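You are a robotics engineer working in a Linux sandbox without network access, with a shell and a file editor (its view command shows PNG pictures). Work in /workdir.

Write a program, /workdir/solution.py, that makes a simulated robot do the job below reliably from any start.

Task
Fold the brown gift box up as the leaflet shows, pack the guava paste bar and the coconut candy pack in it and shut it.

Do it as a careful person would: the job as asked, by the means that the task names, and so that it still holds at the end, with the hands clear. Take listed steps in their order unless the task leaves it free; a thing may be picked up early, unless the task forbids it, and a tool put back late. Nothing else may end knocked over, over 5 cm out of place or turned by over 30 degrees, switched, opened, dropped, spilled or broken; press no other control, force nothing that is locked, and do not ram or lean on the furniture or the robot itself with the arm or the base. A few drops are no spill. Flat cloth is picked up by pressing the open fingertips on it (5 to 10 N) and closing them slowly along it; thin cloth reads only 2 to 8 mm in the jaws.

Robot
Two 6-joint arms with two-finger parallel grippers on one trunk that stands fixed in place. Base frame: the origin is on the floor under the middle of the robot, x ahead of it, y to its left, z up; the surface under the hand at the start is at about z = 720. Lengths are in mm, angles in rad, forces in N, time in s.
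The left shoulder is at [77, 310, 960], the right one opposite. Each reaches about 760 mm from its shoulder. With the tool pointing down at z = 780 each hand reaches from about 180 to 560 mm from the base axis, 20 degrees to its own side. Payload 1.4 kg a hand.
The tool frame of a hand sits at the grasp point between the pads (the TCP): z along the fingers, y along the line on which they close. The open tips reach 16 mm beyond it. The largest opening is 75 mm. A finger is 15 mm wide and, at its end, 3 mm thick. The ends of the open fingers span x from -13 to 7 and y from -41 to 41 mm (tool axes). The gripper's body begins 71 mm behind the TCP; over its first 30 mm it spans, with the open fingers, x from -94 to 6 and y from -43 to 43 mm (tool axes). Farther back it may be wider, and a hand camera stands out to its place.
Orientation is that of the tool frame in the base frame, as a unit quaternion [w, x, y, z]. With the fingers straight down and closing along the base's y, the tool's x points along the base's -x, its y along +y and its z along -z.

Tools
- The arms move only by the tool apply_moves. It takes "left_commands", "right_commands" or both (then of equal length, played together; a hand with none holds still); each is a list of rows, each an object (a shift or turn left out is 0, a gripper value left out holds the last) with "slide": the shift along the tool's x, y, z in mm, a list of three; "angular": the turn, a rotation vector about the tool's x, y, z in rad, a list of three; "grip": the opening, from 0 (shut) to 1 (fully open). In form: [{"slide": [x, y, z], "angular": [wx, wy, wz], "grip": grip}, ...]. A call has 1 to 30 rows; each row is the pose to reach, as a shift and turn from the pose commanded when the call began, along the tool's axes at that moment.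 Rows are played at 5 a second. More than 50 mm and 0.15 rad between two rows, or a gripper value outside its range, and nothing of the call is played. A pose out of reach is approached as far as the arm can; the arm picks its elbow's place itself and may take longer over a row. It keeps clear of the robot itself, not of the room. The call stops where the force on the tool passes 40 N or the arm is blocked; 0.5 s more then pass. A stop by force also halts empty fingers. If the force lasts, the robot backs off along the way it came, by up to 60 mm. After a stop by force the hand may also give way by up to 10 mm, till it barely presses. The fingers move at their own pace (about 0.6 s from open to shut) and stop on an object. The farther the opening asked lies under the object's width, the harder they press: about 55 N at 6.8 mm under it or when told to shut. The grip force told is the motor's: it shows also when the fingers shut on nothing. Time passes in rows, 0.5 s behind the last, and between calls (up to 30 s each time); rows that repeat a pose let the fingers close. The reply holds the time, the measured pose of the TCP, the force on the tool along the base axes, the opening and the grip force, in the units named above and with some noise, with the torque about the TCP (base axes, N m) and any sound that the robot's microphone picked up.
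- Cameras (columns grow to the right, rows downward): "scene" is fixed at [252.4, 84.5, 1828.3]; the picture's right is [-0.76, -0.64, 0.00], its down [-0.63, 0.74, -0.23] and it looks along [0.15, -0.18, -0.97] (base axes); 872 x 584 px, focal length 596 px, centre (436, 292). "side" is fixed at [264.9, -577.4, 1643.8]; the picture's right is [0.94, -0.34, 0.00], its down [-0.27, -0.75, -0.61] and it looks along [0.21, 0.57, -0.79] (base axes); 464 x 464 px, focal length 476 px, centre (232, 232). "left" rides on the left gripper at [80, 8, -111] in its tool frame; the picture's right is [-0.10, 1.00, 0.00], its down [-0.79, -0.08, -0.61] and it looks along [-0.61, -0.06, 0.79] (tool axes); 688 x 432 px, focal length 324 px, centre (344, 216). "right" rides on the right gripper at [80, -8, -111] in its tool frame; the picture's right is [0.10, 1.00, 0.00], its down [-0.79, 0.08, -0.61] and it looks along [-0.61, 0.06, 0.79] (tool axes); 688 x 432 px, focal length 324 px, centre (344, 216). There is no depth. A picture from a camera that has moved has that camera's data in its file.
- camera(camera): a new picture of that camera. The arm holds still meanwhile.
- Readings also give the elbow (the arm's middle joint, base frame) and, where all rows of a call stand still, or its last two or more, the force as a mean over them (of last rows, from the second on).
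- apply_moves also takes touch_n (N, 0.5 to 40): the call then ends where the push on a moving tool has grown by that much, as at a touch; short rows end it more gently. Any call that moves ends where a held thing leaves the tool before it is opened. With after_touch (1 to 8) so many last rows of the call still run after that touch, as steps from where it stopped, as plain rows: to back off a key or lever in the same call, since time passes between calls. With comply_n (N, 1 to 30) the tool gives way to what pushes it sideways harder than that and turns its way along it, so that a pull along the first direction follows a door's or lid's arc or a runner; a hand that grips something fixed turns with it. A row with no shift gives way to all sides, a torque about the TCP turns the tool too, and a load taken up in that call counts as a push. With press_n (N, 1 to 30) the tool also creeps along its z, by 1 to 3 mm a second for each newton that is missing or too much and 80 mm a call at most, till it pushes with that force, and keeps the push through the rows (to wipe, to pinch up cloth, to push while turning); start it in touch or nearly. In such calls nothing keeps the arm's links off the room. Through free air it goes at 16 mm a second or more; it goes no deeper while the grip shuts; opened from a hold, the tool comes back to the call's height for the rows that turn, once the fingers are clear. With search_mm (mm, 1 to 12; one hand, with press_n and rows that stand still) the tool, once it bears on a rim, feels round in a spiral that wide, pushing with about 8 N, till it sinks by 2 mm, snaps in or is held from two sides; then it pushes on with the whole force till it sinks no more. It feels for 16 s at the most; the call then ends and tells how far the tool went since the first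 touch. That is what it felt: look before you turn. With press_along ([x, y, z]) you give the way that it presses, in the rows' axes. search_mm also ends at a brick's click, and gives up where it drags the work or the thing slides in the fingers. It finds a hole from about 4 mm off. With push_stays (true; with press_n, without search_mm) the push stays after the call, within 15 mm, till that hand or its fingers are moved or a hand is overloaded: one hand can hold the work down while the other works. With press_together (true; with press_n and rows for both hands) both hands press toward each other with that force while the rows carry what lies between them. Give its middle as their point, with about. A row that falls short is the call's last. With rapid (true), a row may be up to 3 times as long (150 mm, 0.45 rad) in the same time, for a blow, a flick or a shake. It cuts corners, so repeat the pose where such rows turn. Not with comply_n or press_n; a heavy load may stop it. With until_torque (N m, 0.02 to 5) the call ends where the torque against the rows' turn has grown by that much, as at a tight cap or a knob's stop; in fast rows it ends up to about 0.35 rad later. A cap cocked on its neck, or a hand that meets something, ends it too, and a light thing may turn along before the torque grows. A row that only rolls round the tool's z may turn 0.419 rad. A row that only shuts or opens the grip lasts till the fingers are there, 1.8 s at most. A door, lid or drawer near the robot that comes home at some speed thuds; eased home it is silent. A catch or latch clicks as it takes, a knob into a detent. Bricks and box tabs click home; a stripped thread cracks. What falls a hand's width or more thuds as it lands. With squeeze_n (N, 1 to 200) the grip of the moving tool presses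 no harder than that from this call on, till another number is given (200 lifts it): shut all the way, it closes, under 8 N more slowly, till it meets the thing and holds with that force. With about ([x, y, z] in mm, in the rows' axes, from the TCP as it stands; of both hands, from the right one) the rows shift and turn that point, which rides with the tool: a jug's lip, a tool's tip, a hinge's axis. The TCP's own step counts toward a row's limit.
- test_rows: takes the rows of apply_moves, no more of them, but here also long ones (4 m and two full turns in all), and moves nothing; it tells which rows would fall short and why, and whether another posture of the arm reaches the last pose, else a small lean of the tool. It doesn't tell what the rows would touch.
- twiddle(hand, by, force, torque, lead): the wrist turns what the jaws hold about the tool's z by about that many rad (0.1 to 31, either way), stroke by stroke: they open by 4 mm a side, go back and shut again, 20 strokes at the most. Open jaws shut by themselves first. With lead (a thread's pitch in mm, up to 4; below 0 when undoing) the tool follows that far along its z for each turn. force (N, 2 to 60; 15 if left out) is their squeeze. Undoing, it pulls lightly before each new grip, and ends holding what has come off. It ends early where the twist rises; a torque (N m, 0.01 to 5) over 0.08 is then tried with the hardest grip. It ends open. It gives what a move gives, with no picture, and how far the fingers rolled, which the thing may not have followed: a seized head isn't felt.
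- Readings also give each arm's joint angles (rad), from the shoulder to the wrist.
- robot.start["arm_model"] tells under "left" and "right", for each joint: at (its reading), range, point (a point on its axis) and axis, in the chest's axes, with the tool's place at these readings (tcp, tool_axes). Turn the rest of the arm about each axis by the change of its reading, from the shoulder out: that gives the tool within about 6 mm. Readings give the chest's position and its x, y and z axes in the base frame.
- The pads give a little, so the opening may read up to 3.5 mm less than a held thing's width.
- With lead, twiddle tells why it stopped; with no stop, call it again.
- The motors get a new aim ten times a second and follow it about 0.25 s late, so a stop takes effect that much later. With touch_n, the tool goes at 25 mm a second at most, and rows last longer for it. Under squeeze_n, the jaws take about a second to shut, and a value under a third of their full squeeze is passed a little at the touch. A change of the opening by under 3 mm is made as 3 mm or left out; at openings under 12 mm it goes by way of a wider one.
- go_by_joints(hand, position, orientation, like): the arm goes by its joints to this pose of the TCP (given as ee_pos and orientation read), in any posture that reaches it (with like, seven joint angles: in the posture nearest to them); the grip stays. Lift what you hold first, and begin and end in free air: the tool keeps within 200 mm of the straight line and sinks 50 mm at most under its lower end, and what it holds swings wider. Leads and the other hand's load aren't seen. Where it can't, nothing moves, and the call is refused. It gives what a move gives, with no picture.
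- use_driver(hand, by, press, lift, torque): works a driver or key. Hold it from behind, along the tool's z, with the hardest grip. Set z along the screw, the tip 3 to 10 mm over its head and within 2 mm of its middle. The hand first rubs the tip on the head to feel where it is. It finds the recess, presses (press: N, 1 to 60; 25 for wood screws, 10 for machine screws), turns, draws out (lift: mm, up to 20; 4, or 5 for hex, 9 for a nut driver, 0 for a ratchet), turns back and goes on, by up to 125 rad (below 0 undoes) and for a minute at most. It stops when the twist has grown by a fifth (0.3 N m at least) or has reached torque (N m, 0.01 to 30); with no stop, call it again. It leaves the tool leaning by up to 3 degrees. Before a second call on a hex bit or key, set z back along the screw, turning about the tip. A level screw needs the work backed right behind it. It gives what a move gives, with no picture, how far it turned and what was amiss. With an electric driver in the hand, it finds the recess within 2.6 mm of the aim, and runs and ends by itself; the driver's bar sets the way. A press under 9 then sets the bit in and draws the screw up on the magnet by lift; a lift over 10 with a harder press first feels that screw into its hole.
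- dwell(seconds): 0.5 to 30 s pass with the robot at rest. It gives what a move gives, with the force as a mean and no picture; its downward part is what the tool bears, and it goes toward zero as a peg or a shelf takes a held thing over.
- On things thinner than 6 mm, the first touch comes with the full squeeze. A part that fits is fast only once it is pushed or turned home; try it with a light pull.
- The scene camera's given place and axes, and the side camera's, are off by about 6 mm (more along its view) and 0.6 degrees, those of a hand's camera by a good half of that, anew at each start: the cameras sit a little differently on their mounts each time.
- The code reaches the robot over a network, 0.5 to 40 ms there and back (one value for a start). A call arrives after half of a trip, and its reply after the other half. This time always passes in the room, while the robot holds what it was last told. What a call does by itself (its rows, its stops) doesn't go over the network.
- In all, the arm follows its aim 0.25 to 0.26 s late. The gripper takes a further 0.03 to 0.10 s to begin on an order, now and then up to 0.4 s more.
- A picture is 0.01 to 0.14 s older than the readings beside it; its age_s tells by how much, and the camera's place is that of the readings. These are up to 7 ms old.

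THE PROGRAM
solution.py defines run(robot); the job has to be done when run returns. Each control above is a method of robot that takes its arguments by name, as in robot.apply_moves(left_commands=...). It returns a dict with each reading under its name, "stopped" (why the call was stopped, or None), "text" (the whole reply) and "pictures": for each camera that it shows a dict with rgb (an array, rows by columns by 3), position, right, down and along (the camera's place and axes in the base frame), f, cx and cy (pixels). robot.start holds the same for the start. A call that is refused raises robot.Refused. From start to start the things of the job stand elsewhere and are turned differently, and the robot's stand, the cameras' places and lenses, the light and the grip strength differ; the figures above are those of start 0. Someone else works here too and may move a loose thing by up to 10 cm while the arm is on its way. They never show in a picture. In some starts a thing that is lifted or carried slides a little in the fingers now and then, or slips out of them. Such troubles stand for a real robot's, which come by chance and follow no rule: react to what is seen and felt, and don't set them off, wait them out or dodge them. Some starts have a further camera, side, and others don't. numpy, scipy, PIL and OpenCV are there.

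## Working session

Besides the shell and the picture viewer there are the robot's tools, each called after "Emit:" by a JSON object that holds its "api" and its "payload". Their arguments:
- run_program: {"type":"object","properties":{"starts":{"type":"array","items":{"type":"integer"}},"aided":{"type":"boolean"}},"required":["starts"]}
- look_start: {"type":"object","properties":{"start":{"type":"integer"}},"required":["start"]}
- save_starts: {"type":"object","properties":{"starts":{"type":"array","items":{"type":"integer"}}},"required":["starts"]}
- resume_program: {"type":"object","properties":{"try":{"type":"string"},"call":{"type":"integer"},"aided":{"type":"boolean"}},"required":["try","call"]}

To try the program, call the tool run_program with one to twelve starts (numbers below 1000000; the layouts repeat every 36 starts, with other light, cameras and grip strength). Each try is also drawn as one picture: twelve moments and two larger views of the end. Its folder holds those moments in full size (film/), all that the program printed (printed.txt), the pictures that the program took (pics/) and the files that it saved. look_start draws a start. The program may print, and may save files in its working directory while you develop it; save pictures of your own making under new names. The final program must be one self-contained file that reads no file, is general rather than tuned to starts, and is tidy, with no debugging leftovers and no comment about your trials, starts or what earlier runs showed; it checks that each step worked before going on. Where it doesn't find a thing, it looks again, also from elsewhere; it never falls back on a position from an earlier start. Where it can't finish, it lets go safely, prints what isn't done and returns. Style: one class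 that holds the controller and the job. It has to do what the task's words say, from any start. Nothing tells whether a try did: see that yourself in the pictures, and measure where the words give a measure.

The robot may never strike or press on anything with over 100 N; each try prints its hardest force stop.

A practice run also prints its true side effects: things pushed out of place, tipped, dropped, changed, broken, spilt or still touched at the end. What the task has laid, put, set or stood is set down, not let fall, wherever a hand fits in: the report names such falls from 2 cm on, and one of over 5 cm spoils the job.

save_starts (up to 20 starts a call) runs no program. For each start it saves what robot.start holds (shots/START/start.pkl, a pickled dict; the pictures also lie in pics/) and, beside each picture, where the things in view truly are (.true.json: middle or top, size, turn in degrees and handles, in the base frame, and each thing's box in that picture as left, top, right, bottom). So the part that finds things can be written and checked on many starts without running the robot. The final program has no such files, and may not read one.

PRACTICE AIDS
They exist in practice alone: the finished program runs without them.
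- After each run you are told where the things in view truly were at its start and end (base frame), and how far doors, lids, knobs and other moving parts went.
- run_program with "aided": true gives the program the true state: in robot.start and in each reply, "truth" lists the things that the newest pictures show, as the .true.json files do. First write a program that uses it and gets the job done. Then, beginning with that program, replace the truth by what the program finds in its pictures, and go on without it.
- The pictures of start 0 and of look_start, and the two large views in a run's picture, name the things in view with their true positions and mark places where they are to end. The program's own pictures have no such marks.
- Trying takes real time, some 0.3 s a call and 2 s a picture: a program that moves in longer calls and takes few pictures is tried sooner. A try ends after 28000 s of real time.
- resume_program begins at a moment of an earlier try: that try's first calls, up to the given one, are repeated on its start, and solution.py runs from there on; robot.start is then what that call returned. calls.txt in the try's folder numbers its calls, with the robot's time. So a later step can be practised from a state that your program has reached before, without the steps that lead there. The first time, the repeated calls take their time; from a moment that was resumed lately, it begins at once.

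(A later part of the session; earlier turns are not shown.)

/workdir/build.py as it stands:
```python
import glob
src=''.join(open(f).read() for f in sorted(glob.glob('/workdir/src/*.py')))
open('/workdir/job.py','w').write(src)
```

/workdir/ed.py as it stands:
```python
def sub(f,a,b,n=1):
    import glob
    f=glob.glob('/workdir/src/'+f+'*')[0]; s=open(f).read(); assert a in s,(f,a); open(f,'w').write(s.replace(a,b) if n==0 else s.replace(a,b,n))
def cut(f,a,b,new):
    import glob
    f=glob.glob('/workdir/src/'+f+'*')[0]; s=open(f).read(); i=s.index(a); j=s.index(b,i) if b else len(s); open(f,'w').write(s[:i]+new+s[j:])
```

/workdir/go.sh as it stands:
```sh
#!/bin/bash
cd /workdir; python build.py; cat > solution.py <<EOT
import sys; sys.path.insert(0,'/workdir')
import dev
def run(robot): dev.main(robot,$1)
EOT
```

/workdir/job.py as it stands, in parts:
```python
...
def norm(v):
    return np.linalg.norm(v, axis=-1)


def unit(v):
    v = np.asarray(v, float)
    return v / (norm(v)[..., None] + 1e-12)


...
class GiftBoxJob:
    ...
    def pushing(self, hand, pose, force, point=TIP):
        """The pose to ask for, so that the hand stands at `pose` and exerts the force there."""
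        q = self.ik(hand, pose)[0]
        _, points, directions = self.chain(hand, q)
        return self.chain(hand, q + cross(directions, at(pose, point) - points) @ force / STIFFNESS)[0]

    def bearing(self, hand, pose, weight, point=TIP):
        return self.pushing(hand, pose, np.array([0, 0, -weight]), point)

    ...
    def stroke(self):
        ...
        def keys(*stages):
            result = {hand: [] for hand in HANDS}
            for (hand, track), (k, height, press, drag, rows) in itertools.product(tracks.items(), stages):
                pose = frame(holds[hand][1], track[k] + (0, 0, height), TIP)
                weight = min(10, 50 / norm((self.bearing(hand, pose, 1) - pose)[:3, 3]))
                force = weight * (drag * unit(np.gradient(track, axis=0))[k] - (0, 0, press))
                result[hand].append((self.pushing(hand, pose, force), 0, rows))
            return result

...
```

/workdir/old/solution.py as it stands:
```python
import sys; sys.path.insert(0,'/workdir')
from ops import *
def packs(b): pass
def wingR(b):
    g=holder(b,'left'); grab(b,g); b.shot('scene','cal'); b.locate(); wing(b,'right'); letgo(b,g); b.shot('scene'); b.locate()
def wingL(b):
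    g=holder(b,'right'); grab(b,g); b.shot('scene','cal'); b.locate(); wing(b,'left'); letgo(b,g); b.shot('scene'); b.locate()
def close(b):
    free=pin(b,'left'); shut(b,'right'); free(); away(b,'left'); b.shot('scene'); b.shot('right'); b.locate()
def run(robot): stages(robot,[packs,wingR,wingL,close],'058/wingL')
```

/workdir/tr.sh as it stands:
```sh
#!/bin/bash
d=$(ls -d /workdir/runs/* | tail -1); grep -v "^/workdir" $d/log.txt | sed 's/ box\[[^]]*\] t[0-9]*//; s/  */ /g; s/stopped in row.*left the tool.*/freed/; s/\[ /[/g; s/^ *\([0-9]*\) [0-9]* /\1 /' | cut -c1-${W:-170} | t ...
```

Emit:
{"api": "run_program", "payload": {"starts": [103,112]}}

```text
start 103: the program ran to its end; ended at 896 s after 590 calls; force stops 1, the hardest at 40 N; side effects: none; picture: runs/078_start103/film.png
truly, at the start (base frame, mm): brown gift box middle [432.0, -43.0, 721.0], turned -100.0 degrees; guava paste bar middle [550.0, 283.0, 730.0], turned -66.0 degrees; brown gift box inside top [436.0, -44.0, 723.0], turned -100.0 degrees; coconut candy pack middle [650.0, -350.0, 729.0], turned 155.0 degrees; brown gift box right inner wall middle [400.0, -229.0, 721.0], turned to -0.0 degrees (shut 90.0, open 0.0); brown gift box right wall top middle [405.0, -196.0, 721.0], turned to -0.0 degrees (shut 90.0, open 0.0); brown gift box right outer wall middle [411.0, -162.0, 721.0], turned to -0.0 degrees (shut 90.0, open 0.0)
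truly, at the end (base frame, mm): brown gift box middle [426.0, 2.0, 721.0], turned -90.0 degrees; guava paste bar middle [431.0, -1.0, 733.0], turned 90.0 degrees; brown gift box inside top [430.0, 2.0, 723.0], turned -90.0 degrees; brown gift box right wall top middle [426.0, -83.0, 784.0], turned to 94.4 degrees (shut 90.0, open 0.0); brown gift box left wall top middle [426.0, 87.0, 784.0], turned to 94.8 degrees (shut 90.0, open 0.0); brown gift box right outer wall middle [426.0, -86.0, 753.0], turned to 89.6 degrees (shut 90.0, open 0.0); brown gift box left outer wall middle [426.0, 91.0, 753.0], turned to 89.6 degrees (shut 90.0, open 0.0); brown gift box left front ear middle [396.0, 87.0, 752.0], turned to 89.4 degrees (shut 90.0, open 0.0); brown gift box right inner wall middle [426.0, -79.0, 753.0], turned to 85.0 degrees (shut 90.0, open 0.0); brown gift box left inner wall middle [426.0, 83.0, 753.0], turned to 84.6 degrees (shut 90.0, open 0.0); brown gift box right lid wing middle [428.0, -73.0, 759.0], turned to 94.1 degrees (shut 90.0, open 0.0); brown gift box left lid wing middle [427.0, 76.0, 759.0], turned to 98.3 degrees (shut 90.0, open 0.0); brown gift box left back ear middle [454.0, 87.0, 751.0], turned to 89.5 degrees (shut 90.0, open 0.0); brown gift box lid middle [426.0, 2.0, 782.0], turned to 91.4 degrees (shut 90.0, open 0.0); brown gift box front wall middle [374.0, 2.0, 753.0], turned to 89.2 degrees (shut 90.0, open 0.0); brown gift box tuck flap middle [377.0, 2.0, 752.0], turned to 88.1 degrees (shut 90.0, open 0.0)
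truly, parts that move: brown gift box right inner wall turns from 90 (shut) to 0 (open) degrees: -0 at the start, -0.1 to 109.3 on the way, 85 at the end; brown gift box right wall top turns from 90 (shut) to 0 (open) degrees: -0 at the start, -0.3 to 98.8 on the way, 94.4 at the end; brown gift box right outer wall turns from 90 (shut) to 0 (open) degrees: -0 at the start, -1.3 to 90.4 on the way, 89.6 at the end; brown gift box right front ear turns from 90 (shut) to 0 (open) degrees: -0 at the start, -0.2 to 157.8 on the way, 89.4 at the end; brown gift box front wall turns from 90 (shut) to 0 (open) degrees: 0 at the start, 0 to 91.2 on the way, 89.2 at the end; brown gift box left front ear turns from 90 (shut) to 0 (open) degrees: -0 at the start, -0 to 154.2 on the way, 89.4 at the end; brown gift box back wall turns from 90 (shut) to 0 (open) degrees: -0 at the start, -0 to 156.2 on the way, 90.9 at the end; brown gift box left outer wall turns from 90 (shut) to 0 (open) degrees: -0 at the start, -0 to 90.4 on the way, 89.6 at the end
Trying again to turn the blank: a move was stopped: stopped in row 15 (right hand): the force on the tool passed its limit at 40 N (the readings are from after the stop); the commanded pose is now the measured one.
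Trying again to turn the blank: a move was stopped: stopped in row 26 (right hand): the arm was blocked (hand on something outside); the commanded pose is now the measured one.
The box is folded, packed and shut.

start 112: the program ran to its end; ended at 863 s after 576 calls; force stops 0; side effects: none; picture: runs/078_start112/film.png
truly, at the start (base frame, mm): brown gift box middle [318.0, 41.0, 721.0], turned -109.0 degrees; guava paste bar middle [570.0, 322.0, 730.0], turned -133.0 degrees; brown gift box inside top [322.0, 39.0, 723.0], turned -109.0 degrees; coconut candy pack middle [486.0, -255.0, 729.0], turned 4.0 degrees; brown gift box left inner wall middle [381.0, 219.0, 721.0], turned to -0.0 degrees (shut 90.0, open 0.0); brown gift box right inner wall middle [256.0, -138.0, 721.0], turned to -0.0 degrees (shut 90.0, open 0.0); brown gift box left wall top middle [369.0, 187.0, 721.0], turned to -0.0 degrees (shut 90.0, open 0.0); brown gift box right wall top middle [267.0, -106.0, 721.0], turned to -0.0 degrees (shut 90.0, open 0.0); brown gift box left front ear middle [277.0, 169.0, 721.0], turned to -0.0 degrees (shut 90.0, open 0.0); brown gift box right back ear middle [359.0, -88.0, 721.0], turned to 0.0 degrees (shut 90.0, open 0.0); brown gift box left outer wall middle [358.0, 154.0, 721.0], turned to -0.0 degrees (shut 90.0, open 0.0); brown gift box right outer wall middle [278.0, -73.0, 721.0], turned to -0.0 degrees (shut 90.0, open 0.0)
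truly, at the end (base frame, mm): brown gift box middle [430.0, -1.0, 722.0], turned -92.0 degrees; guava paste bar middle [432.0, -2.0, 733.0], turned 88.0 degrees; brown gift box inside top [434.0, -1.0, 723.0], turned -92.0 degrees; coconut candy pack middle [434.0, 2.0, 752.0], turned 89.0 degrees; brown gift box right wall top middle [427.0, -86.0, 784.0], turned to 94.6 degrees (shut 90.0, open 0.0); brown gift box left wall top middle [432.0, 84.0, 784.0], turned to 94.8 degrees (shut 90.0, open 0.0); brown gift box left front ear middle [403.0, 85.0, 752.0], turned to 89.4 degrees (shut 90.0, open 0.0); brown gift box right outer wall middle [427.0, -89.0, 753.0], turned to 89.6 degrees (shut 90.0, open 0.0); brown gift box left outer wall middle [432.0, 88.0, 753.0], turned to 89.6 degrees (shut 90.0, open 0.0); brown gift box right front ear middle [398.0, -85.0, 752.0], turned to 89.4 degrees (shut 90.0, open 0.0); brown gift box right inner wall middle [427.0, -82.0, 753.0], turned to 84.7 degrees (shut 90.0, open 0.0); brown gift box left inner wall middle [432.0, 81.0, 753.0], turned to 84.5 degrees (shut 90.0, open 0.0); brown gift box left lid wing middle [433.0, 75.0, 759.0], turned to 93.9 degrees (shut 90.0, open 0.0); brown gift box right lid wing middle [429.0, -76.0, 759.0], turned to 95.3 degrees (shut 90.0, open 0.0); brown gift box left back ear middle [460.0, 84.0, 751.0], turned to 89.5 degrees (shut 90.0, open 0.0); brown gift box lid middle [430.0, -1.0, 782.0], turned to 91.4 degrees (shut 90.0, open 0.0)
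truly, parts that move: brown gift box left inner wall turns from 90 (shut) to 0 (open) degrees: -0 at the start, -0 to 109.5 on the way, 84.5 at the end; brown gift box right inner wall turns from 90 (shut) to 0 (open) degrees: -0 at the start, -0 to 109.5 on the way, 84.7 at the end; brown gift box left wall top turns from 90 (shut) to 0 (open) degrees: -0 at the start, -0 to 99.2 on the way, 94.8 at the end; brown gift box right wall top turns from 90 (shut) to 0 (open) degrees: -0 at the start, -0 to 99.2 on the way, 94.6 at the end; brown gift box left front ear turns from 90 (shut) to 0 (open) degrees: -0 at the start, -0.1 to 155.1 on the way, 89.4 at the end; brown gift box right back ear turns from 90 (shut) to 0 (open) degrees: 0 at the start, -73.8 to 147.2 on the way, 89.5 at the end; brown gift box left outer wall turns from 90 (shut) to 0 (open) degrees: -0 at the start, -0 to 90.4 on the way, 89.6 at the end; brown gift box right outer wall turns from 90 (shut) to 0 (open) degrees: -0 at the start, -0 to 90.4 on the way, 89.6 at the end
The box is folded, packed and shut.
```

```bash
cd /workdir && cp solution.py old/solution_078.py && cp -r src old/src_078 && grep -n "stopped\|blocked" runs/078_start103/calls.txt | cut -c1-200 | head; head -5 runs/078_start103/calls.txt | cut -c1-200
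```

```text
1 1.7 s apply_moves
2 1.7 s camera
3 1.9 s camera
4 6.9 s apply_moves
5 7.9 s dwell
```

View /workdir/runs/078_start103/film.png

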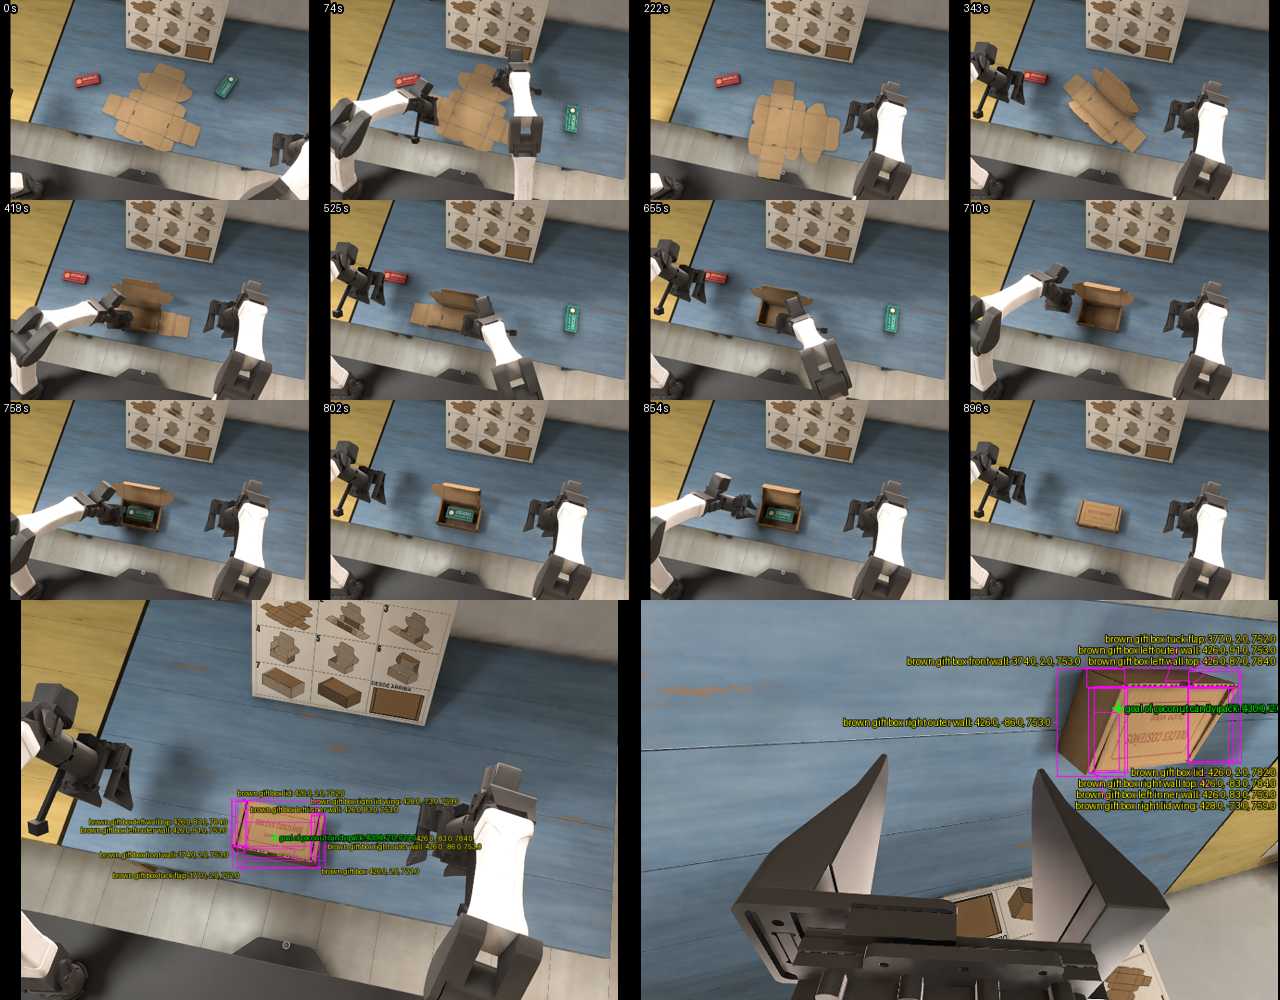

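```bash
cd /workdir && ./go.sh "verbose=('stroke',),split=6,stop='calibrate'" && cat src/d_sight.py
```

```text
    # ---- Calibration: the flat blank is the target that ties the cameras and both arms together.

    def find_fingertips(self, hand, views):
        """Corrects the hand camera's mount by where it sees the open fingers."""
        points, tangents = [], []
        for side in (1, -1):
            corners = FINGER_OUTLINE * (1, side, 1) + (0, side * self.opening(hand) / 2, 0)
            for a, b, count in zip(corners, corners[1:], (14, 6, 8, 8)):
                points += list(a + np.linspace(0.15, 0.85, count)[:, None] * (b - a))
                tangents += [unit(b - a)] * count
        view = {**views[0], 'pose': self.mount[hand]}
        gx, gy = (np.mean([v['slopes'][axis] for v in views], 0) for axis in (0, 1))

        def score(shifts):
            shifted = np.array(points) + np.atleast_2d(shifts)[:, None]
            pixels = project(view, shifted)
            along = unit(project(view, shifted + tangents) - pixels)
            slope = sample(gx, pixels) * along[..., 1:] - sample(gy, pixels) * along[..., :1]
            return np.sqrt(norm(slope) + 1e-3).mean(-1)

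        across = np.arange(-9, 9.1, 0.6)
        shifts = np.stack(np.meshgrid(across, across, np.arange(-9, 9.1, 1.5)), -1).reshape(-1, 3)
        shifts = shifts @ self.mount[hand][:3, :3].T
        rough = shifts[score(shifts).argmax()]
        simplex = rough + 0.6 * np.eye(4, 3)
        self.mount[hand][:3, 3] -= minimize(lambda shift: -score(shift)[0], rough, method='Nelder-Mead',
                                            options=dict(initial_simplex=simplex, xatol=0.02)).x

    def sighting(self, view):
        """The camera's pose relative to the flat blank, with its weight; None if too little is seen."""
        box, camera = self.box, view['camera']
        yaws = place_of(box['pose'])[2] + np.arange(-9, 10, 3)
        near = norm(MAP - box['pose'][:2, 3]) < 380
        guess = box['pose'] @ inv(self.search(view, 'box', box, yaws, near)[0]) @ view['pose']
        if camera in HANDS:
            trials = [self.fit([{**view, 'pose': pose}], 'box', box, {}, (30, 20, 12, 8, 5, 3, 3), slack=[(25, 6)])
                      for pose in (view['pose'], guess)]
            noise = np.repeat((1.0, 0.005), 3)
        else:
            trials = [self.fit([view], 'box', box, {}, (5, 3, 3), slack=[(10, 0.8)])]
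            noise = np.repeat((0.3, 0.0002), 3)
        pose, weight, count = max((trial[1][0] for trial in trials), key=lambda found: found[2])
        if count < max(50, 0.6 * self.edges({**view, 'pose': pose}, box)['free'].sum()):
            return None
        spread = np.linalg.inv(weight + 1e-6 * np.eye(6)) + np.diag(noise ** 2)
        joints = self.q[camera] - self.error[camera][:6] if camera in HANDS else None
        return dict(camera=camera, joints=joints, given=view['given'], seen=inv(box['pose']) @ pose,
                    weight=np.linalg.cholesky(np.linalg.inv(spread)).T)

    def adjust(self):
        """Fits the errors of the arms and the cameras to all sightings."""
        sigma = np.r_[ERROR_SPREAD, ERROR_SPREAD, 7, 7, 7, np.radians([0.6] * 3)]

        def misses(x):
            errors = x[:len(sigma)] * sigma
            self.error = dict(left=errors[:18], right=errors[18:36], scene=errors[36:])
            parts = [x[:len(sigma)]]
            for (place, sightings), shift in zip(self.sightings, x[len(sigma):].reshape(-1, 3)):
                blank = on_table(*place + shift)
                for sighting in sightings:
                    camera, seen = sighting['camera'], blank @ sighting['seen']
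                    pose = sighting['given']
                    if camera in HANDS:
                        pose = self.chain(camera, sighting['joints'] + self.error[camera][:6])[0]
                    pose = self.camera_pose(camera, pose)
                    miss = sighting['weight'] @ np.r_[at(pose, FOCUS) - at(seen, FOCUS),
                                                      turn_of(pose[:3, :3] @ seen[:3, :3].T)]
                    parts.append(miss / (1 + miss @ miss / 30) ** 0.25)
            return np.concatenate(parts)

        x = least_squares(misses, np.zeros(len(sigma) + 3 * len(self.sightings)), method='lm', ftol=1e-4).x
        misses(x)
        self.box['pose'] = on_table(*self.sightings[-1][0] + x[-3:])
        self.calibrated = {hand: self.error[hand].copy() for hand in HANDS}
        self.update_poses()

    def viewpoint(self, hand, azimuth, tilt, roll, height):
        """A pose with this lean from which the hand's camera sees the blank, or None."""
        s = SIGN[hand]
        rotation = lean(s * azimuth, tilt, s * roll)
        camera = frame(rotation, (0, 0, height), TIP) @ self.mount[hand]
        ahead = camera[:2, 3] + camera[:2, 2] * min(camera[2, 3] / max(-camera[2, 2], 0.01), 330)
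        ideal = at(self.box['pose'], (0, 30, 0))[:2] - ahead
        for share in np.arange(0, 0.9, 0.1):
            pose = frame(rotation, (*ideal + share * ((400, -s * 150) - ideal), TABLE + height), TIP)
            q, margin = self.posture(hand, pose)
            if margin > 0.08 and self.clearance(hand, q, OPEN) > 25:
                return pose
        return None

    def calibrate(self, leans):
        """Looks at the flat blank from several poses of each hand."""
        self.observe()
        place, sightings = place_of(self.box['pose']), []
        for hand in HANDS:
            views = []
            for entry in leans:
                pose = self.viewpoint(hand, *entry)
                if pose is not None:
                    self.travel(hand, pose, OPEN)
                    self.wait(0.5)
                    views.append(self.view(hand))
                    sightings.append(self.sighting(views[-1]))
            if views and not self.sightings:
                self.find_fingertips(hand, views)
            self.withdraw(hand, wide=True)
        before = self.box['pose']
        scene = self.observe()[0]
        moved = np.abs(place_of(inv(before) @ self.box['pose'])).max() > 2.5
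        sightings = [sighting for sighting in sightings + [self.sighting(scene)] if sighting]
        cameras = [sighting['camera'] for sighting in sightings]
        if moved or 'scene' not in cameras or min(map(cameras.count, HANDS)) < 3:
            raise Setback('the blank moved or was not seen well')
        self.sightings.append((place, sightings))
        self.adjust()

    # ---- Keeping track of the things.

    def observe(self, *hands, unsure=()):
        """Updates the box from new pictures, and each given arm's model for the place where it stands.

        unsure: the creases that may have changed much.
        """
        for hand in hands:
            if hand != self.holder():
                self.error[hand] = self.calibrated[hand].copy()
        self.update_poses()
        views = [self.view(camera) for camera in ('scene', *hands)]
        self.fit_box(views, unsure)
        self.scene = views[0]
        if self.grasp:
            self.grasp['crease'] = inv(self.pose[self.holder()]) @ self.hinge('front', 0)
        return views

    def fit_box(self, views, unsure):
        box, scene = self.box, views[0]
        if not self.grasp:
            yaws = place_of(box['pose'])[2] + np.arange(-40, 41, 5)
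            poses = box['pose'], self.search(scene, 'box', box, yaws, norm(MAP - box['pose'][:2, 3]) < 420)[0]
            trials = [self.fit([scene], 'box', {**box, 'pose': pose}, {}, (6, 4, 3), (8, 5)) for pose in poses]
            box = max(trials, key=lambda trial: trial[1][0][2])[0]
        for ranges in ((10, 6, 4, 3, 3), (6, 4, 3)):
            spread = {name: 4 for name, angle in box['angles'].items() if angle and name not in self.fixed()}
            slack = [(1e-3, 1e-3)] + [(2.5, 0.7)] * (len(views) - 1)
            fitted, cameras = self.fit(views, 'box', box, spread, ranges, (4, 2), slack)
            seen = [{**view, 'pose': pose} for view, (pose, _, _) in zip(views, cameras)]
            box, unsure = self.sweep(seen, fitted, [name for name in unsure if name not in self.fixed()]), ()
            if box is fitted:
                break
        self.box.update(box)
        for view, (pose, _, _) in zip(views[1:], cameras[1:]):
            if view['camera'] != self.holder():
                self.correct_arm(view['camera'], pose @ inv(view['pose']))

    def fixed(self):
        """The creases that a hand or a locked side wall holds at a known angle."""
        names = ['front'] * bool(self.grasp or self.latched) + ['back'] * bool(self.latched)
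        return names + [f'{side} {name}' for side in self.latched for name in SIDE_CREASES]

    def correct_arm(self, hand, change):
        base = self.arm[hand]['points'][0]
        pose = change @ twist(self.error[hand][6:12], base)
        self.error[hand][6:12] = np.r_[at(pose, base) - base, turn_of(pose[:3, :3])]
        self.update_poses()

    def look_again(self, *hands):
        """A last look before a hand touches the box; a box that has been moved calls for a new approach."""
        before = self.box['pose']
        self.observe(*hands)
        if np.abs(place_of(inv(before) @ self.box['pose'])).max() > 10:
            raise Setback('the box has been moved')

    def spot_pack(self, name, view, near=None):
        """Looks for a pack in a picture; returns it and how well it matches."""
        foot, low, high = self.table['leaflet']
        x, y = MAP[..., 0], MAP[..., 1]
        allowed = (x > self.table['front']) & (x < foot + 150 * ((y < low - 30) | (y > high + 30)))
        if near is not None:
            allowed &= norm(MAP - near) < 200
        pack = dict(shape=SHAPES[name], pose=on_table(*(near if near is not None else (450, 0)), 0), angles={})
        pack['pose'], score = self.search(view, name, pack, range(0, 180, 10), allowed)
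        ranges = (12, 8, 5, 3) if view['camera'] in HANDS else (4, 3, 3)
        return self.fit([view], name, pack, {}, ranges, (8, 6))[0], score

    def find_pack(self, name):
        """Searches with the fixed cameras, then with the hands' from several places."""
        best = self.spot_pack(name, self.scene)
        hands = HANDS[::1 if name == next(iter(PACKS)) else -1]
        looks = [(hand, y) for y in (330, 130, 500) for hand in hands if hand != self.holder()]
        for camera, y in looks + [('side', 0)] * ('side' in self.robot.start['pictures']):
            if best[1] > 0.62:
                break
            if camera in HANDS:
                self.travel(camera, frame(lean(180, 12), (370, -SIGN[camera] * y, 930), TIP), OPEN)
            best = max(best, self.spot_pack(name, self.view(camera)), key=lambda found: found[1])
            if camera in HANDS:
                self.withdraw(camera, wide=True)
        if best[1] < 0.42:
            raise Setback(f'the {name} is not to be seen')
        self.things[name] = best[0]

    def explore(self):
        """Finds the blank, the table, the leaflet and the packs, and calibrates the arms roughly."""
        scene = self.prepare('scene', self.robot.start['pictures']['scene'])
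        for again in (False, True):
            if again:
                self.withdraw(*HANDS, wide=True)
                scene = self.view('scene')
            self.box['pose'], score = self.search(scene, 'box', self.box, range(0, 360, 6))
            self.survey(scene)
        if score < 0.45:
            raise Setback('the blank is not to be seen')
        self.calibrate(ROUGH_LEANS)
        self.survey(self.scene)
```

Emit:
{"api": "run_program", "payload": {"starts": [103], "aided": true}}

```text
start 103: the program ran to its end; ended at 141 s after 99 calls; force stops 0; side effects: none; picture: runs/079_start103/film.png
truly, at the start (base frame, mm): brown gift box middle [432.0, -43.0, 721.0], turned -100.0 degrees; guava paste bar middle [550.0, 283.0, 730.0], turned -66.0 degrees; brown gift box inside top [436.0, -44.0, 723.0], turned -100.0 degrees; coconut candy pack middle [650.0, -350.0, 729.0], turned 155.0 degrees; brown gift box right inner wall middle [400.0, -229.0, 721.0], turned to -0.0 degrees (shut 90.0, open 0.0); brown gift box right wall top middle [405.0, -196.0, 721.0], turned to -0.0 degrees (shut 90.0, open 0.0); brown gift box right outer wall middle [411.0, -162.0, 721.0], turned to -0.0 degrees (shut 90.0, open 0.0)
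truly, at the end (base frame, mm): brown gift box middle [386.0, 13.0, 722.0], turned -177.0 degrees; guava paste bar middle [550.0, 283.0, 730.0], turned -66.0 degrees; brown gift box inside top [386.0, 9.0, 723.0], turned -177.0 degrees; coconut candy pack middle [518.0, -477.0, 729.0], turned -180.0 degrees; brown gift box tuck flap middle [400.0, -229.0, 722.0], turned to 0.0 degrees (shut 90.0, open 0.0); brown gift box lid middle [395.0, -151.0, 722.0], turned to -0.0 degrees (shut 90.0, open 0.0); brown gift box right lid wing middle [296.0, -157.0, 722.0], turned to 0.0 degrees (shut 90.0, open 0.0); brown gift box left lid wing middle [495.0, -146.0, 722.0], turned to 0.0 degrees (shut 90.0, open 0.0); brown gift box front wall middle [381.0, 95.0, 722.0], turned to 0.0 degrees (shut 90.0, open 0.0); brown gift box back wall middle [391.0, -70.0, 722.0], turned to 0.0 degrees (shut 90.0, open 0.0); brown gift box left front ear middle [489.0, 100.0, 722.0], turned to 0.0 degrees (shut 90.0, open 0.0); brown gift box right back ear middle [283.0, -75.0, 722.0], turned to 0.0 degrees (shut 90.0, open 0.0); brown gift box right front ear middle [274.0, 88.0, 722.0], turned to 0.0 degrees (shut 90.0, open 0.0); brown gift box left back ear middle [498.0, -62.0, 722.0], turned to 0.0 degrees (shut 90.0, open 0.0); brown gift box left outer wall middle [506.0, 20.0, 722.0], turned to 0.0 degrees (shut 90.0, open 0.0); brown gift box right outer wall middle [266.0, 6.0, 721.0], turned to -0.0 degrees (shut 90.0, open 0.0)
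truly, parts that move: brown gift box right inner wall turns from 90 (shut) to 0 (open) degrees: -0 at the start, -0 to -0 on the way, 0 at the end; brown gift box right wall top turns from 90 (shut) to 0 (open) degrees: -0 at the start, -0 to -0 on the way, 0 at the end; brown gift box right outer wall turns from 90 (shut) to 0 (open) degrees: -0 at the start, -0.1 to -0 on the way, -0 at the end; brown gift box right front ear turns from 90 (shut) to 0 (open) degrees: -0 at the start, -0 to -0 on the way, 0 at the end; brown gift box front wall turns from 90 (shut) to 0 (open) degrees: 0 at the start, 0 to 0 on the way, 0 at the end; brown gift box left front ear turns from 90 (shut) to 0 (open) degrees: -0 at the start, -0 to -0 on the way, 0 at the end; brown gift box back wall turns from 90 (shut) to 0 (open) degrees: -0 at the start, -0 to -0 on the way, 0 at the end; brown gift box left outer wall turns from 90 (shut) to 0 (open) degrees: -0 at the start, -0 to -0 on the way, 0 at the end
Trying again to turn the blank: a move was stopped: stopped in row 3 (right hand): the arm was blocked (hand on something outside); the commanded pose is now the measured one.
```

```bash
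cd /workdir && W=190 ./tr.sh 50
```

```text
36 obs explore/calibrate [438.7 -59.3 -99.6] err[6.5 -15.9 0.4] 
36 adjust 0s l1.4 l1.0 l0.8 l1.3 r0.6 r0.5 r0.9 r1.2 r0.5 s10.7
36 left [-0. -0.4 -0.4 -0.5 -0.5 -1.2] [-1. -3.6 -2.9] [-0. -0.5 0. ] [0. 0. 0.] [0. -0.2 -0. ]
36 right [-0.1 -0.6 0.5 0.8 1.9 0.7] [4.7 1.3 -2.5] [0.2 -0.8 -0. ] [0. -0.1 0. ] [0. -0. 0.1]
36 box err [5.5 -2.5 -0. ] scene [-6. 5.4 -3.2] [-0.1 -0.3 0.5]
36 table {'front': 320.0, 'sides': [-728.0, 460.0], 'leaflet': [748.0, -292.0, 156.0]}
36 ck 36
36 ## move the coconut candy pack aside cpu 4
38 pack cocon right 0.78 [642.9 -358.1 154.5] err[-7.1 -8.1 -0.5]
41 pack cocon right 0.68 [635.6 -355.1 152.8] err[-14.4 -5.1 -2.2]
53 obs place_blank/park [429. -48.3 -100. ] err[-3.3 -5. -0. ] 
53 ## turn the blank cpu 5
56 obs place_blank/stroke/look_again [428.9 -48.3 -100. ] err[-3.1 -5.1 -0.3] 
57 . stroke l[-109.4 -82.7 2.1] lag[-5. -6.3 -7.5] w0.0 r[101. 164.8 3.9] lag[6.3 -8.5 -14. ] w0.0 
58 . stroke l[-109.9 -83.4 0.7] lag[-17.3 -19.2 -22.6] w0.0 r[101.6 164.4 1.7] lag[16.1 -27. -37.6] w0.0 
59 . stroke l[-131. -64.7 0.6] lag[-30.7 8.7 -22. ] w0.0 r[126.9 133.7 1.6] lag[34.7 -66.7 -38.9] w0.0 
60 . stroke l[-156.9 -22.5 0.4] lag[-22.5 15.6 -19.1] w0.0 r[156.2 58.8 2.5] lag[27.7 -70.5 -27.7] w0.0 
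61 . stroke l[-161.4 18.4 0.1] lag[-12.1 14. -19.2] w0.0 r[163. -14.7 0.1] lag[21.8 -79.2 -15. ] w0.0 
62 . stroke l[-161.2 26.1 -0.3] lag[-10.3 11.6 -19.2] w0.0 r[162.1 -32.9 0.4] lag[21.6 -74.7 -14.1] w0.0 
63 . stroke l[-160.5 25.9 0.9] lag[-9.4 2.1 -19.2] w0.0 r[161.9 -43.1 0.7] lag[21.9 -73.4 -13.6] w0.0 
64 . stroke l[-158.6 25.2 1.2] lag[-10.5 -6.9 -18.3] w0.0 r[161.9 -43. 0.7] lag[21.6 -72.8 -13.7] w0.0 
65 . stroke l[-157.5 21.8 33.8] lag[-1.1 3.2 4.1] w0.0 r[162.1 -43.9 36.8] lag[-0.1 0.7 1.1] w0.0 
66 . stroke l[-158.1 21.9 69. ] lag[-0.5 3.1 3.9] w0.0 r[162. -45.8 71.3] lag[0. 2.6 1.6] w0.0 
68 obs place_blank/stroke [443.2 -34.5 -137.6] err[-2.7 -4.4 -0.3] 
68 ## turn the blank cpu 6
71 obs place_blank/stroke/look_again [443.3 -34.6 -137.6] err[-2.7 -4.6 -0.3] 
72 . stroke l[-0.4 -87.3 2. ] lag[-0.6 -8.7 -9.1] w0.0 r[-0.2 241.5 4.5] lag[10.9 -6.2 -13.6] w0.0 
73 . stroke l[-1.1 -88.3 0.6] lag[-2.2 -28.9 -27.5] w0.0 r[0.8 242. 3.3] lag[30.8 -19.3 -36.3] w0.0 
74 . stroke l[-11.4 -102.3 0.3] lag[-12.1 -49.9 -34. ] w0.0 r[36.7 227.4 2.1] lag[57.9 -38. -45.7] w0.0 
75 . stroke l[-24.9 -116. 0.6] lag[-14. -43.7 -32.1] w0.0 r[85.8 197. 2.7] lag[64.6 -46.2 -43.1] w0.0 
76 . stroke l[-36.3 -125.7 0.4] lag[-17.1 -38.5 -30.2] w0.0 r[134.3 157.5 2.1] lag[69. -53.7 -37.9] w0.0 
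77 . stroke l[-47.1 -133.3 0.3] lag[-18.8 -33.2 -28.8] w0.0 r[174.7 113.2 2.8] lag[72.3 -57.9 -32.1] w0.0 
78 . stroke l[-50.8 -135.3 0.4] lag[-18.6 -32. -28.5] w0.0 r[188.3 96.7 3. ] lag[71.3 -57.2 -30. ] w0.0 
79 . stroke l[-50.6 -135.3 0.2] lag[-17.4 -28.8 -28.8] w0.0 r[190.2 94.8 2.9] lag[71.3 -55.9 -29.7] w0.0 
80 !! ['stopped in row 3 (right hand): the arm was blocked (hand on something outside); the commanded pose is now the measured one']
80 SETBACK a move was stopped: stopped in row 3 (right hand): the arm was blocked (hand on something outside); the commanded pose is now the measured one in ['stroke', 'move_hands', 'play', 
86 obs place_blank/recover/back_off [393.2 -1.3 -170.8] l[-0.1 0.1 0.4] r[-2.1 2.6 2. ] err[-2.4 -4.8 -0.3] 
86 ## turn the blank cpu 13
89 obs place_blank/stroke/look_again [393.3 -1.4 -170.7] err[-2.5 -4.9 -0.2] 
90 . stroke l[-0.7 -3.2 5.3] lag[6.1 -7.3 -13.5] w0.0 r[9.5 242.1 3.8] lag[-4.5 3.2 -8.7] w0.0 
91 . stroke l[-0.6 -4. 3.8] lag[16.1 -27. -34. ] w0.0 r[9.4 243.6 2.5] lag[4.7 8.8 -22.9] w0.0 
92 . stroke l[2.5 -6.5 3.3] lag[43. -59.7 -41.5] w0.0 r[17.5 239.7 1.4] lag[57.8 -3.2 -19.6] w0.0 
93 . stroke l[6.8 -15.4 3.4] lag[42.1 -56.7 -40.5] w0.0 r[43.6 230.2 1.6] lag[60.3 -4.1 -15.9] w0.0 
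94 . stroke l[8.4 -17.7 3. ] lag[38.7 -53.3 -40.4] w0.0 r[56.8 226.9 1.9] lag[60.5 -1.5 -14.7] w0.0 
95 . stroke l[8.4 -17.7 3. ] lag[35.3 -50.1 -41. ] w0.0 r[58.3 226.8 2. ] lag[59.8 0.9 -14.7] w0.0 
96 . stroke l[9.8 -21.7 30.6] lag[-1.2 3.8 7.2] w0.0 r[69.1 224.8 30. ] lag[-10.6 2. 8. ] w0.0 
97 . stroke l[10.2 -22.8 64. ] lag[-1.6 4.9 8.9] w0.0 r[67.9 226. 64.8] lag[-9.4 0.8 8.2] w0.0 
99 obs place_blank/stroke [383.5 8. -176.9] err[-2.5 -4.8 -0.2] 
99 ck 99
99 END cpu 14
```

```bash
cd /workdir && cat > e.py <<'EOF'
from ed import *
sub('e','''                weight = min(10, 50 / norm((self.bearing(hand, pose, 1) - pose)[:3, 3]))
                force = weight * (drag * unit(np.gradient(track, axis=0))[k] - (0, 0, press))
''','''                heading = unit(np.gradient(track, axis=0))[k]
                weight = min(10, 68 / norm((self.pushing(hand, pose, 0.5 * heading - (0, 0, 1)) - pose)[:3, 3]))
                force = weight * (drag * heading - (0, 0, press))
''')
EOF
python e.py && ./go.sh "verbose=('pinch_up',),split=4,tries=2"; grep -n "pinch\|fold the front\|fold the tuck" runs/069_start7/log.txt | cut -c1-200 | head -12
```

```text
40:146  212 ## fold the front panel cpu 24
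41:150  221   obs pinch_up/look_again [396.3   9.2 177.1] r[0.2 0.5 1.4] err[-8.2  1.9  0.2] 
43:153  232    SETBACK a move was stopped: stopped in row 18 (right hand): the force on the tool passed its limit at 40 N (the readings are from after the stop); the commanded pose is now the measured
45:158  237 ## fold the front panel cpu 39
46:162  256   obs pinch_up/look_again [395.    5.8 177.4] r[ 0.8 -0.5  1.3] err[-8.5  1.8  0.1] front=16
48:173  281   obs pinch_up [395.    1.5 177.8] l[0.1 1.6 0.9] r[0.4 1.9 0.5] err[-8.3  2.2  0.3] front=18
50:173  281 ## fold the tuck panel cpu 41
51:177  285   obs pinch_up/look_again [395.1   1.5 177.9] r[ 1.9 -0.2  1.3] err[-8.4  2.   0.2] front=18
52:187  304   obs pinch_up [394.8  -2.  177.5] l[0.1 1.  0.7] r[0.2 1.9 0.4] err[-8.7  1.8  0.2] front=18
53:187  304 ## fold the tuck panel cpu 42
54:191  308   obs pinch_up/look_again [394.9  -2.  177.6] r[ 2.5 -0.4  0.6] err[-8.6  1.7  0.2] front=18
56:202  329   obs pinch_up [395.1   1.9 177.1] l[0.2 1.  0.7] r[0.4 1.9 0.3] err[-8.8  1.5  0.3] front=18
```

Emit:
{"api": "resume_program", "payload": {"try": "069_start7", "call": 146, "aided": true}}

```text
start 7: the program ran to its end; ended at 278 s after 53 calls; force stops 0; side effects: none; picture: runs/080_start7/film.png
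truly, at the start (base frame, mm): brown gift box middle [520.0, -36.0, 721.0], turned 102.0 degrees; guava paste bar middle [497.0, 243.0, 730.0], turned 7.0 degrees; brown gift box inside top [516.0, -37.0, 723.0], turned 102.0 degrees; coconut candy pack middle [537.0, -293.0, 729.0], turned 1.0 degrees; brown gift box left lid wing middle [379.0, -168.0, 721.0], turned to 0.0 degrees (shut 90.0, open 0.0); brown gift box left back ear middle [462.0, -158.0, 721.0], turned to 0.0 degrees (shut 90.0, open 0.0); brown gift box lid middle [359.0, -70.0, 721.0], turned to -0.0 degrees (shut 90.0, open 0.0); brown gift box back wall middle [438.0, -53.0, 721.0], turned to -0.0 degrees (shut 90.0, open 0.0); brown gift box tuck flap middle [283.0, -85.0, 721.0], turned to -0.0 degrees (shut 90.0, open 0.0); brown gift box left wall top middle [551.0, -188.0, 721.0], turned to -0.0 degrees (shut 90.0, open 0.0); brown gift box left outer wall middle [544.0, -154.0, 721.0], turned to -0.0 degrees (shut 90.0, open 0.0); brown gift box left inner wall middle [558.0, -221.0, 721.0], turned to -0.0 degrees (shut 90.0, open 0.0); brown gift box right lid wing middle [339.0, 28.0, 721.0], turned to 0.0 degrees (shut 90.0, open 0.0); brown gift box left front ear middle [621.0, -125.0, 721.0], turned to -0.0 degrees (shut 90.0, open 0.0); brown gift box right back ear middle [418.0, 52.0, 721.0], turned to 0.0 degrees (shut 90.0, open 0.0); brown gift box front wall middle [601.0, -20.0, 721.0], turned to 0.0 degrees (shut 90.0, open 0.0)
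truly, at the end (base frame, mm): brown gift box middle [404.0, 4.0, 722.0], turned 177.0 degrees; guava paste bar middle [499.0, 406.0, 730.0], turned 0.0 degrees; brown gift box inside top [404.0, 0.0, 723.0], turned 177.0 degrees; coconut candy pack middle [513.0, -486.0, 729.0], turned 0.0 degrees; brown gift box tuck flap middle [392.0, -236.0, 731.0], turned to 19.8 degrees (shut 90.0, open 0.0); brown gift box lid middle [395.0, -160.0, 722.0], turned to -0.0 degrees (shut 90.0, open 0.0); brown gift box right lid wing middle [296.0, -155.0, 722.0], turned to 0.3 degrees (shut 90.0, open 0.0); brown gift box left lid wing middle [495.0, -165.0, 722.0], turned to 0.1 degrees (shut 90.0, open 0.0); brown gift box back wall middle [400.0, -79.0, 722.0], turned to -0.0 degrees (shut 90.0, open 0.0); brown gift box right back ear middle [292.0, -72.0, 722.0], turned to 0.1 degrees (shut 90.0, open 0.0); brown gift box left back ear middle [507.0, -83.0, 722.0], turned to 0.1 degrees (shut 90.0, open 0.0); brown gift box right outer wall middle [284.0, 10.0, 722.0], turned to -0.0 degrees (shut 90.0, open 0.0); brown gift box left outer wall middle [524.0, -2.0, 722.0], turned to 0.0 degrees (shut 90.0, open 0.0); brown gift box right wall top middle [249.0, 12.0, 721.0], turned to -0.0 degrees (shut 90.0, open 0.0); brown gift box left wall top middle [559.0, -4.0, 722.0], turned to 0.0 degrees (shut 90.0, open 0.0); brown gift box right inner wall middle [215.0, 14.0, 721.0], turned to 0.0 degrees (shut 90.0, open 0.0)
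truly, parts that move: brown gift box left lid wing turns from 90 (shut) to 0 (open) degrees: 0 at the start, -0.1 to 0.1 on the way, 0.1 at the end; brown gift box left back ear turns from 90 (shut) to 0 (open) degrees: 0 at the start, 0 to 0.1 on the way, 0.1 at the end; brown gift box lid turns from 90 (shut) to 0 (open) degrees: -0 at the start, -0 to -0 on the way, -0 at the end; brown gift box back wall turns from 90 (shut) to 0 (open) degrees: -0 at the start, -0 to -0 on the way, -0 at the end; brown gift box tuck flap turns from 90 (shut) to 0 (open) degrees: -0 at the start, -0 to 42.7 on the way, 19.8 at the end; brown gift box left wall top turns from 90 (shut) to 0 (open) degrees: -0 at the start, -0 to -0 on the way, 0 at the end; brown gift box left outer wall turns from 90 (shut) to 0 (open) degrees: -0 at the start, -0 to 0.2 on the way, 0 at the end; brown gift box left inner wall turns from 90 (shut) to 0 (open) degrees: -0 at the start, -0 to -0 on the way, 0 at the end
```

```bash
cd /workdir && W=150 ./tr.sh 50; sed -n 56,62p runs/069_start7/log.txt | cut -c1-180; grep -n "pinch_up " runs/069_start*/log.txt | sed 's/ l\[.*err/ err/' | cut -c6-150
```

```text
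146 ck 146
146 ## fold the front panel cpu 1
148 . pinch_up r[38.5 -81.8 35.5] lag[1.7 -0.4 -4.1] w74.8 
149 . pinch_up r[38.3 -81.9 25.3] lag[1.8 -0.4 -3.5] w74.8 
151 obs pinch_up/look_again [396.3 9.1 177.1] r[0.4 0.5 1. ] err[-8.2 1.9 0.2] 
152 . pinch_up r[39.7 -82.3 10.5] lag[0.5 0. -3. ] w74.8 
153 . pinch_up r[38.8 -81. 1. ] lag[2.2 0.2 -4.8] w74.8 
154 . pinch_up r[40.5 -82.2 0.5] lag[3.7 7.4 -22.6] w74.8 
155 . pinch_up r[40.6 -82.1 -1. ] lag[6.7 13.4 -39.4] w74.5 
156 . pinch_up r[40.9 -81.9 -1.8] lag[8.7 17.7 -52.4] w74.5 
157 . pinch_up r[40.6 -81.2 -1.7] lag[9.5 20.8 -51.9] w64.2 
158 . pinch_up r[40.3 -83.4 -1.4] lag[9.9 20.6 -52.7] w58.5 
159 . pinch_up r[39.5 -80.2 2.8] lag[20.8 35.1 -65.9] w58.5 front=8
160 . pinch_up r[40.4 -77.1 9.3] lag[31.8 56.5 -68.8] w58.5 front=20
161 . pinch_up r[42.8 -72.3 14.4] lag[39.8 69.7 -76.2] w58.5 front=32
162 . pinch_up r[44.8 -67.3 19. ] lag[44.7 72.9 -86.5] w58.5 front=44
163 . pinch_up r[45. -65. 21.6] lag[45.9 70.7 -92.2] w58.5 front=51
165 . pinch_up r[45.6 -68.9 26.6] lag[45.6 74.7 -97.2] w73.5 front=25
166 . pinch_up r[41.1 -70.8 32.8] lag[21. 31.8 -45. ] w74.2 
167 . pinch_up r[40.5 -70.7 34.4] lag[-0.3 -0.2 -1.7] w75.0 
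168 . pinch_up r[40.2 -73.4 26.2] lag[-0. -0.6 -1.5] w75.0 
169 . pinch_up r[39.1 -79.6 16.8] lag[1.1 0.2 -2.2] w75.0 
170 . pinch_up r[41.8 -81.4 83.2] lag[-1.7 -2. 3.4] w75.0 
174 obs pinch_up [396. 5.1 177.4] l[0.1 0.9 0.8] r[0.3 2.8 0.6] err[-8.5 1.7 0.3] 
174 ck 174
174 ## fold the tuck panel cpu 2
176 . pinch_up r[-1.1 241.9 34.4] lag[1.4 -0.4 -2.9] w72.0 
177 . pinch_up r[-0.2 240.4 23.7] lag[0.5 1.1 -1.9] w72.0 
179 obs pinch_up/look_again [396.1 5.3 177.5] r[1.8 1.3 1.6] err[-8.5 1.8 0.4] 
180 . pinch_up r[-0.6 241.3 9.9] lag[0.9 0.2 -2.3] w72.0 
181 . pinch_up r[-0.6 241.1 3.2] lag[3.4 2.4 -5.9] w72.0 
182 . pinch_up r[-0.6 242.5 2.4] lag[13.2 8.7 -19.5] w71.8 
183 . pinch_up r[-0.5 242.8 1.9] lag[18. 12.2 -26.2] w71.8 
184 . pinch_up r[-0.5 242.3 2.3] lag[17.9 9.5 -26.4] w61.8 
185 . pinch_up r[-0.7 244. 2.2] lag[18. 10.1 -26.1] w55.2 
186 . pinch_up r[-0.4 243.2 5.2] lag[20.9 12. -32.6] w55.0 tuck=8
187 . pinch_up r[-1. 240.8 10.6] lag[14. -1.3 -36.8] w54.5 tuck=19
188 . pinch_up r[-0.5 237. 15. ] lag[4.8 -15. -46.1] w54.0 tuck=31
189 . pinch_up r[-0.8 233. 18.8] lag[-2.2 -27. -60.5] w53.5 tuck=43
191 . pinch_up r[-1.7 238.6 25.9] lag[-1.1 -32.5 -67.6] w73.0 tuck=20
192 . pinch_up r[0.8 242.8 32.4] lag[-0.7 -4.4 -3.8] w74.5 
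193 . pinch_up r[0.6 238.5 23.3] lag[-0.4 -0.7 -0.1] w74.5 
194 . pinch_up r[1.3 242.4 30.4] lag[-1.1 0.3 2.3] w74.5 
195 . pinch_up r[2.1 245.1 83.8] lag[-1.8 0.6 2.9] w74.5 
199 obs pinch_up [395.4 5.7 177.3] l[0. 1.1 1. ] r[0.2 0.9 0.3] err[-8.4 1.3 0.2] tuck=20
199 ck 199
199 ## fold the back panel cpu 3
199 END cpu 3
202  329   obs pinch_up [395.1   1.9 177.1] l[0.2 1.  0.7] r[0.4 1.9 0.3] err[-8.8  1.5  0.3] front=18
202  329 ## fold the tuck panel cpu 44
206  333   obs pinch_up/look_again [395.2   1.9 177.2] r[2.3 1.  0.9] err[-8.8  1.7  0.4] front=18
216  352   obs pinch_up [394.5   6.8 176.8] l[0.1 1.7 0.8] r[-0.1  1.9  0.2] err[-8.4  1.8  0.1] tuck=20 front=18
216  352 ck 216
216  352 ## fold the back panel cpu 46
221  358   obs raise_back/look_again [394.5   6.8 176.9] l[-0.5  0.4 -0.1] r[ 0.8  0.4 -0.6] err[-8.5  1.8  0.1] tuck=20 front=18
069_start0/log.txt:40:144  235   obs pinch_up [383.4  -3.1  -3.8] err[ 1.5 -1.7 -0.2] 
069_start0/log.txt:44:158  259   obs pinch_up [382.9  -6.9  -3.3] err[ 1.5 -1.7 -0.1] tuck=21
069_start10/log.txt:37:146  227   obs pinch_up [389.5   0.8 179.5] err[-0.1 -5.7 -0.8] 
069_start10/log.txt:41:160  250   obs pinch_up [388.9   4.2 179.3] err[-0.  -5.3 -1. ] tuck=20
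069_start17/log.txt:33:136  201   obs pinch_up [397.5  -3.5   0.5] err[-4.5 -4.  -0.5] 
069_start17/log.txt:36:150  230   obs pinch_up [398.    0.8   0.2] err[-4.5 -3.7 -0.1] 
069_start17/log.txt:40:164  254   obs pinch_up [397.9  -0.2   0.2] err[-4.2 -3.7 -0.1] tuck=20
069_start18/log.txt:38:153  245   obs pinch_up [389.5  -7.6   0.8] err[-1.  -0.5  0.2] 
069_start18/log.txt:42:167  268   obs pinch_up [389.   -8.9   1.1] err[-1.3 -0.4  0. ] tuck=20
069_start19/log.txt:33:126  197   obs pinch_up [370.8  -4.5  -0.9] err[-5.5  2.  -0. ] 
069_start19/log.txt:37:140  221   obs pinch_up [370.4  -6.6  -0.8] err[-5.6  1.9  0.2] tuck=20
069_start2/log.txt:33:131  197   obs pinch_up [394.6   4.9 178.1] err[ 2.4 -2.6 -0.3] 
069_start2/log.txt:37:145  221   obs pinch_up [394.3   5.4 178. ] err[ 2.4 -2.8 -0. ] tuck=20
069_start24/log.txt:33:136  200   obs pinch_up [ 375.3    2.7 -175.1] err[ 3.3 -0.7 -0.6] 
069_start24/log.txt:37:150  223   obs pinch_up [ 374.6    5.3 -175.3] err[ 3.5 -0.8 -0.6] tuck=20
069_start26/log.txt:42:155  245   obs pinch_up [420.4  30.4   1.5] err[-1.6  1.9  0.5] 
069_start26/log.txt:46:169  269   obs pinch_up [420.6  30.5   1.5] err[-1.7  2.   0.4] tuck=21
069_start29/log.txt:37:141  221   obs pinch_up [ 377.     5.9 -177.5] err[3.9 0.8 0.5] 
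069_start29/log.txt:41:155  244   obs pinch_up [ 376.1    9.8 -177.8] err[4.1 0.6 0.3] tuck=20
069_start6/log.txt:36:146  223   obs pinch_up [392.7  -5.7   1.7] err[-12.3  -3.2  -0.5] 
069_start6/log.txt:40:160  247   obs pinch_up [392.   -7.7   2.1] err[-12.5  -3.6  -0.5] tuck=20
069_start7/log.txt:48:173  281   obs pinch_up [395.    1.5 177.8] err[-8.3  2.2  0.3] front=18
069_start7/log.txt:52:187  304   obs pinch_up [394.8  -2.  177.5] err[-8.7  1.8  0.2] front=18
069_start7/log.txt:56:202  329   obs pinch_up [395.1   1.9 177.1] err[-8.8  1.5  0.3] front=18
069_start7/log.txt:59:216  352   obs pinch_up [394.5   6.8 176.8] err[-8.4  1.8  0.1] tuck=20 front=18
```

```bash
cd /workdir && ./go.sh "verbose=('pinch_up',),split=3,tries=1"
```

```text
(no output)
```

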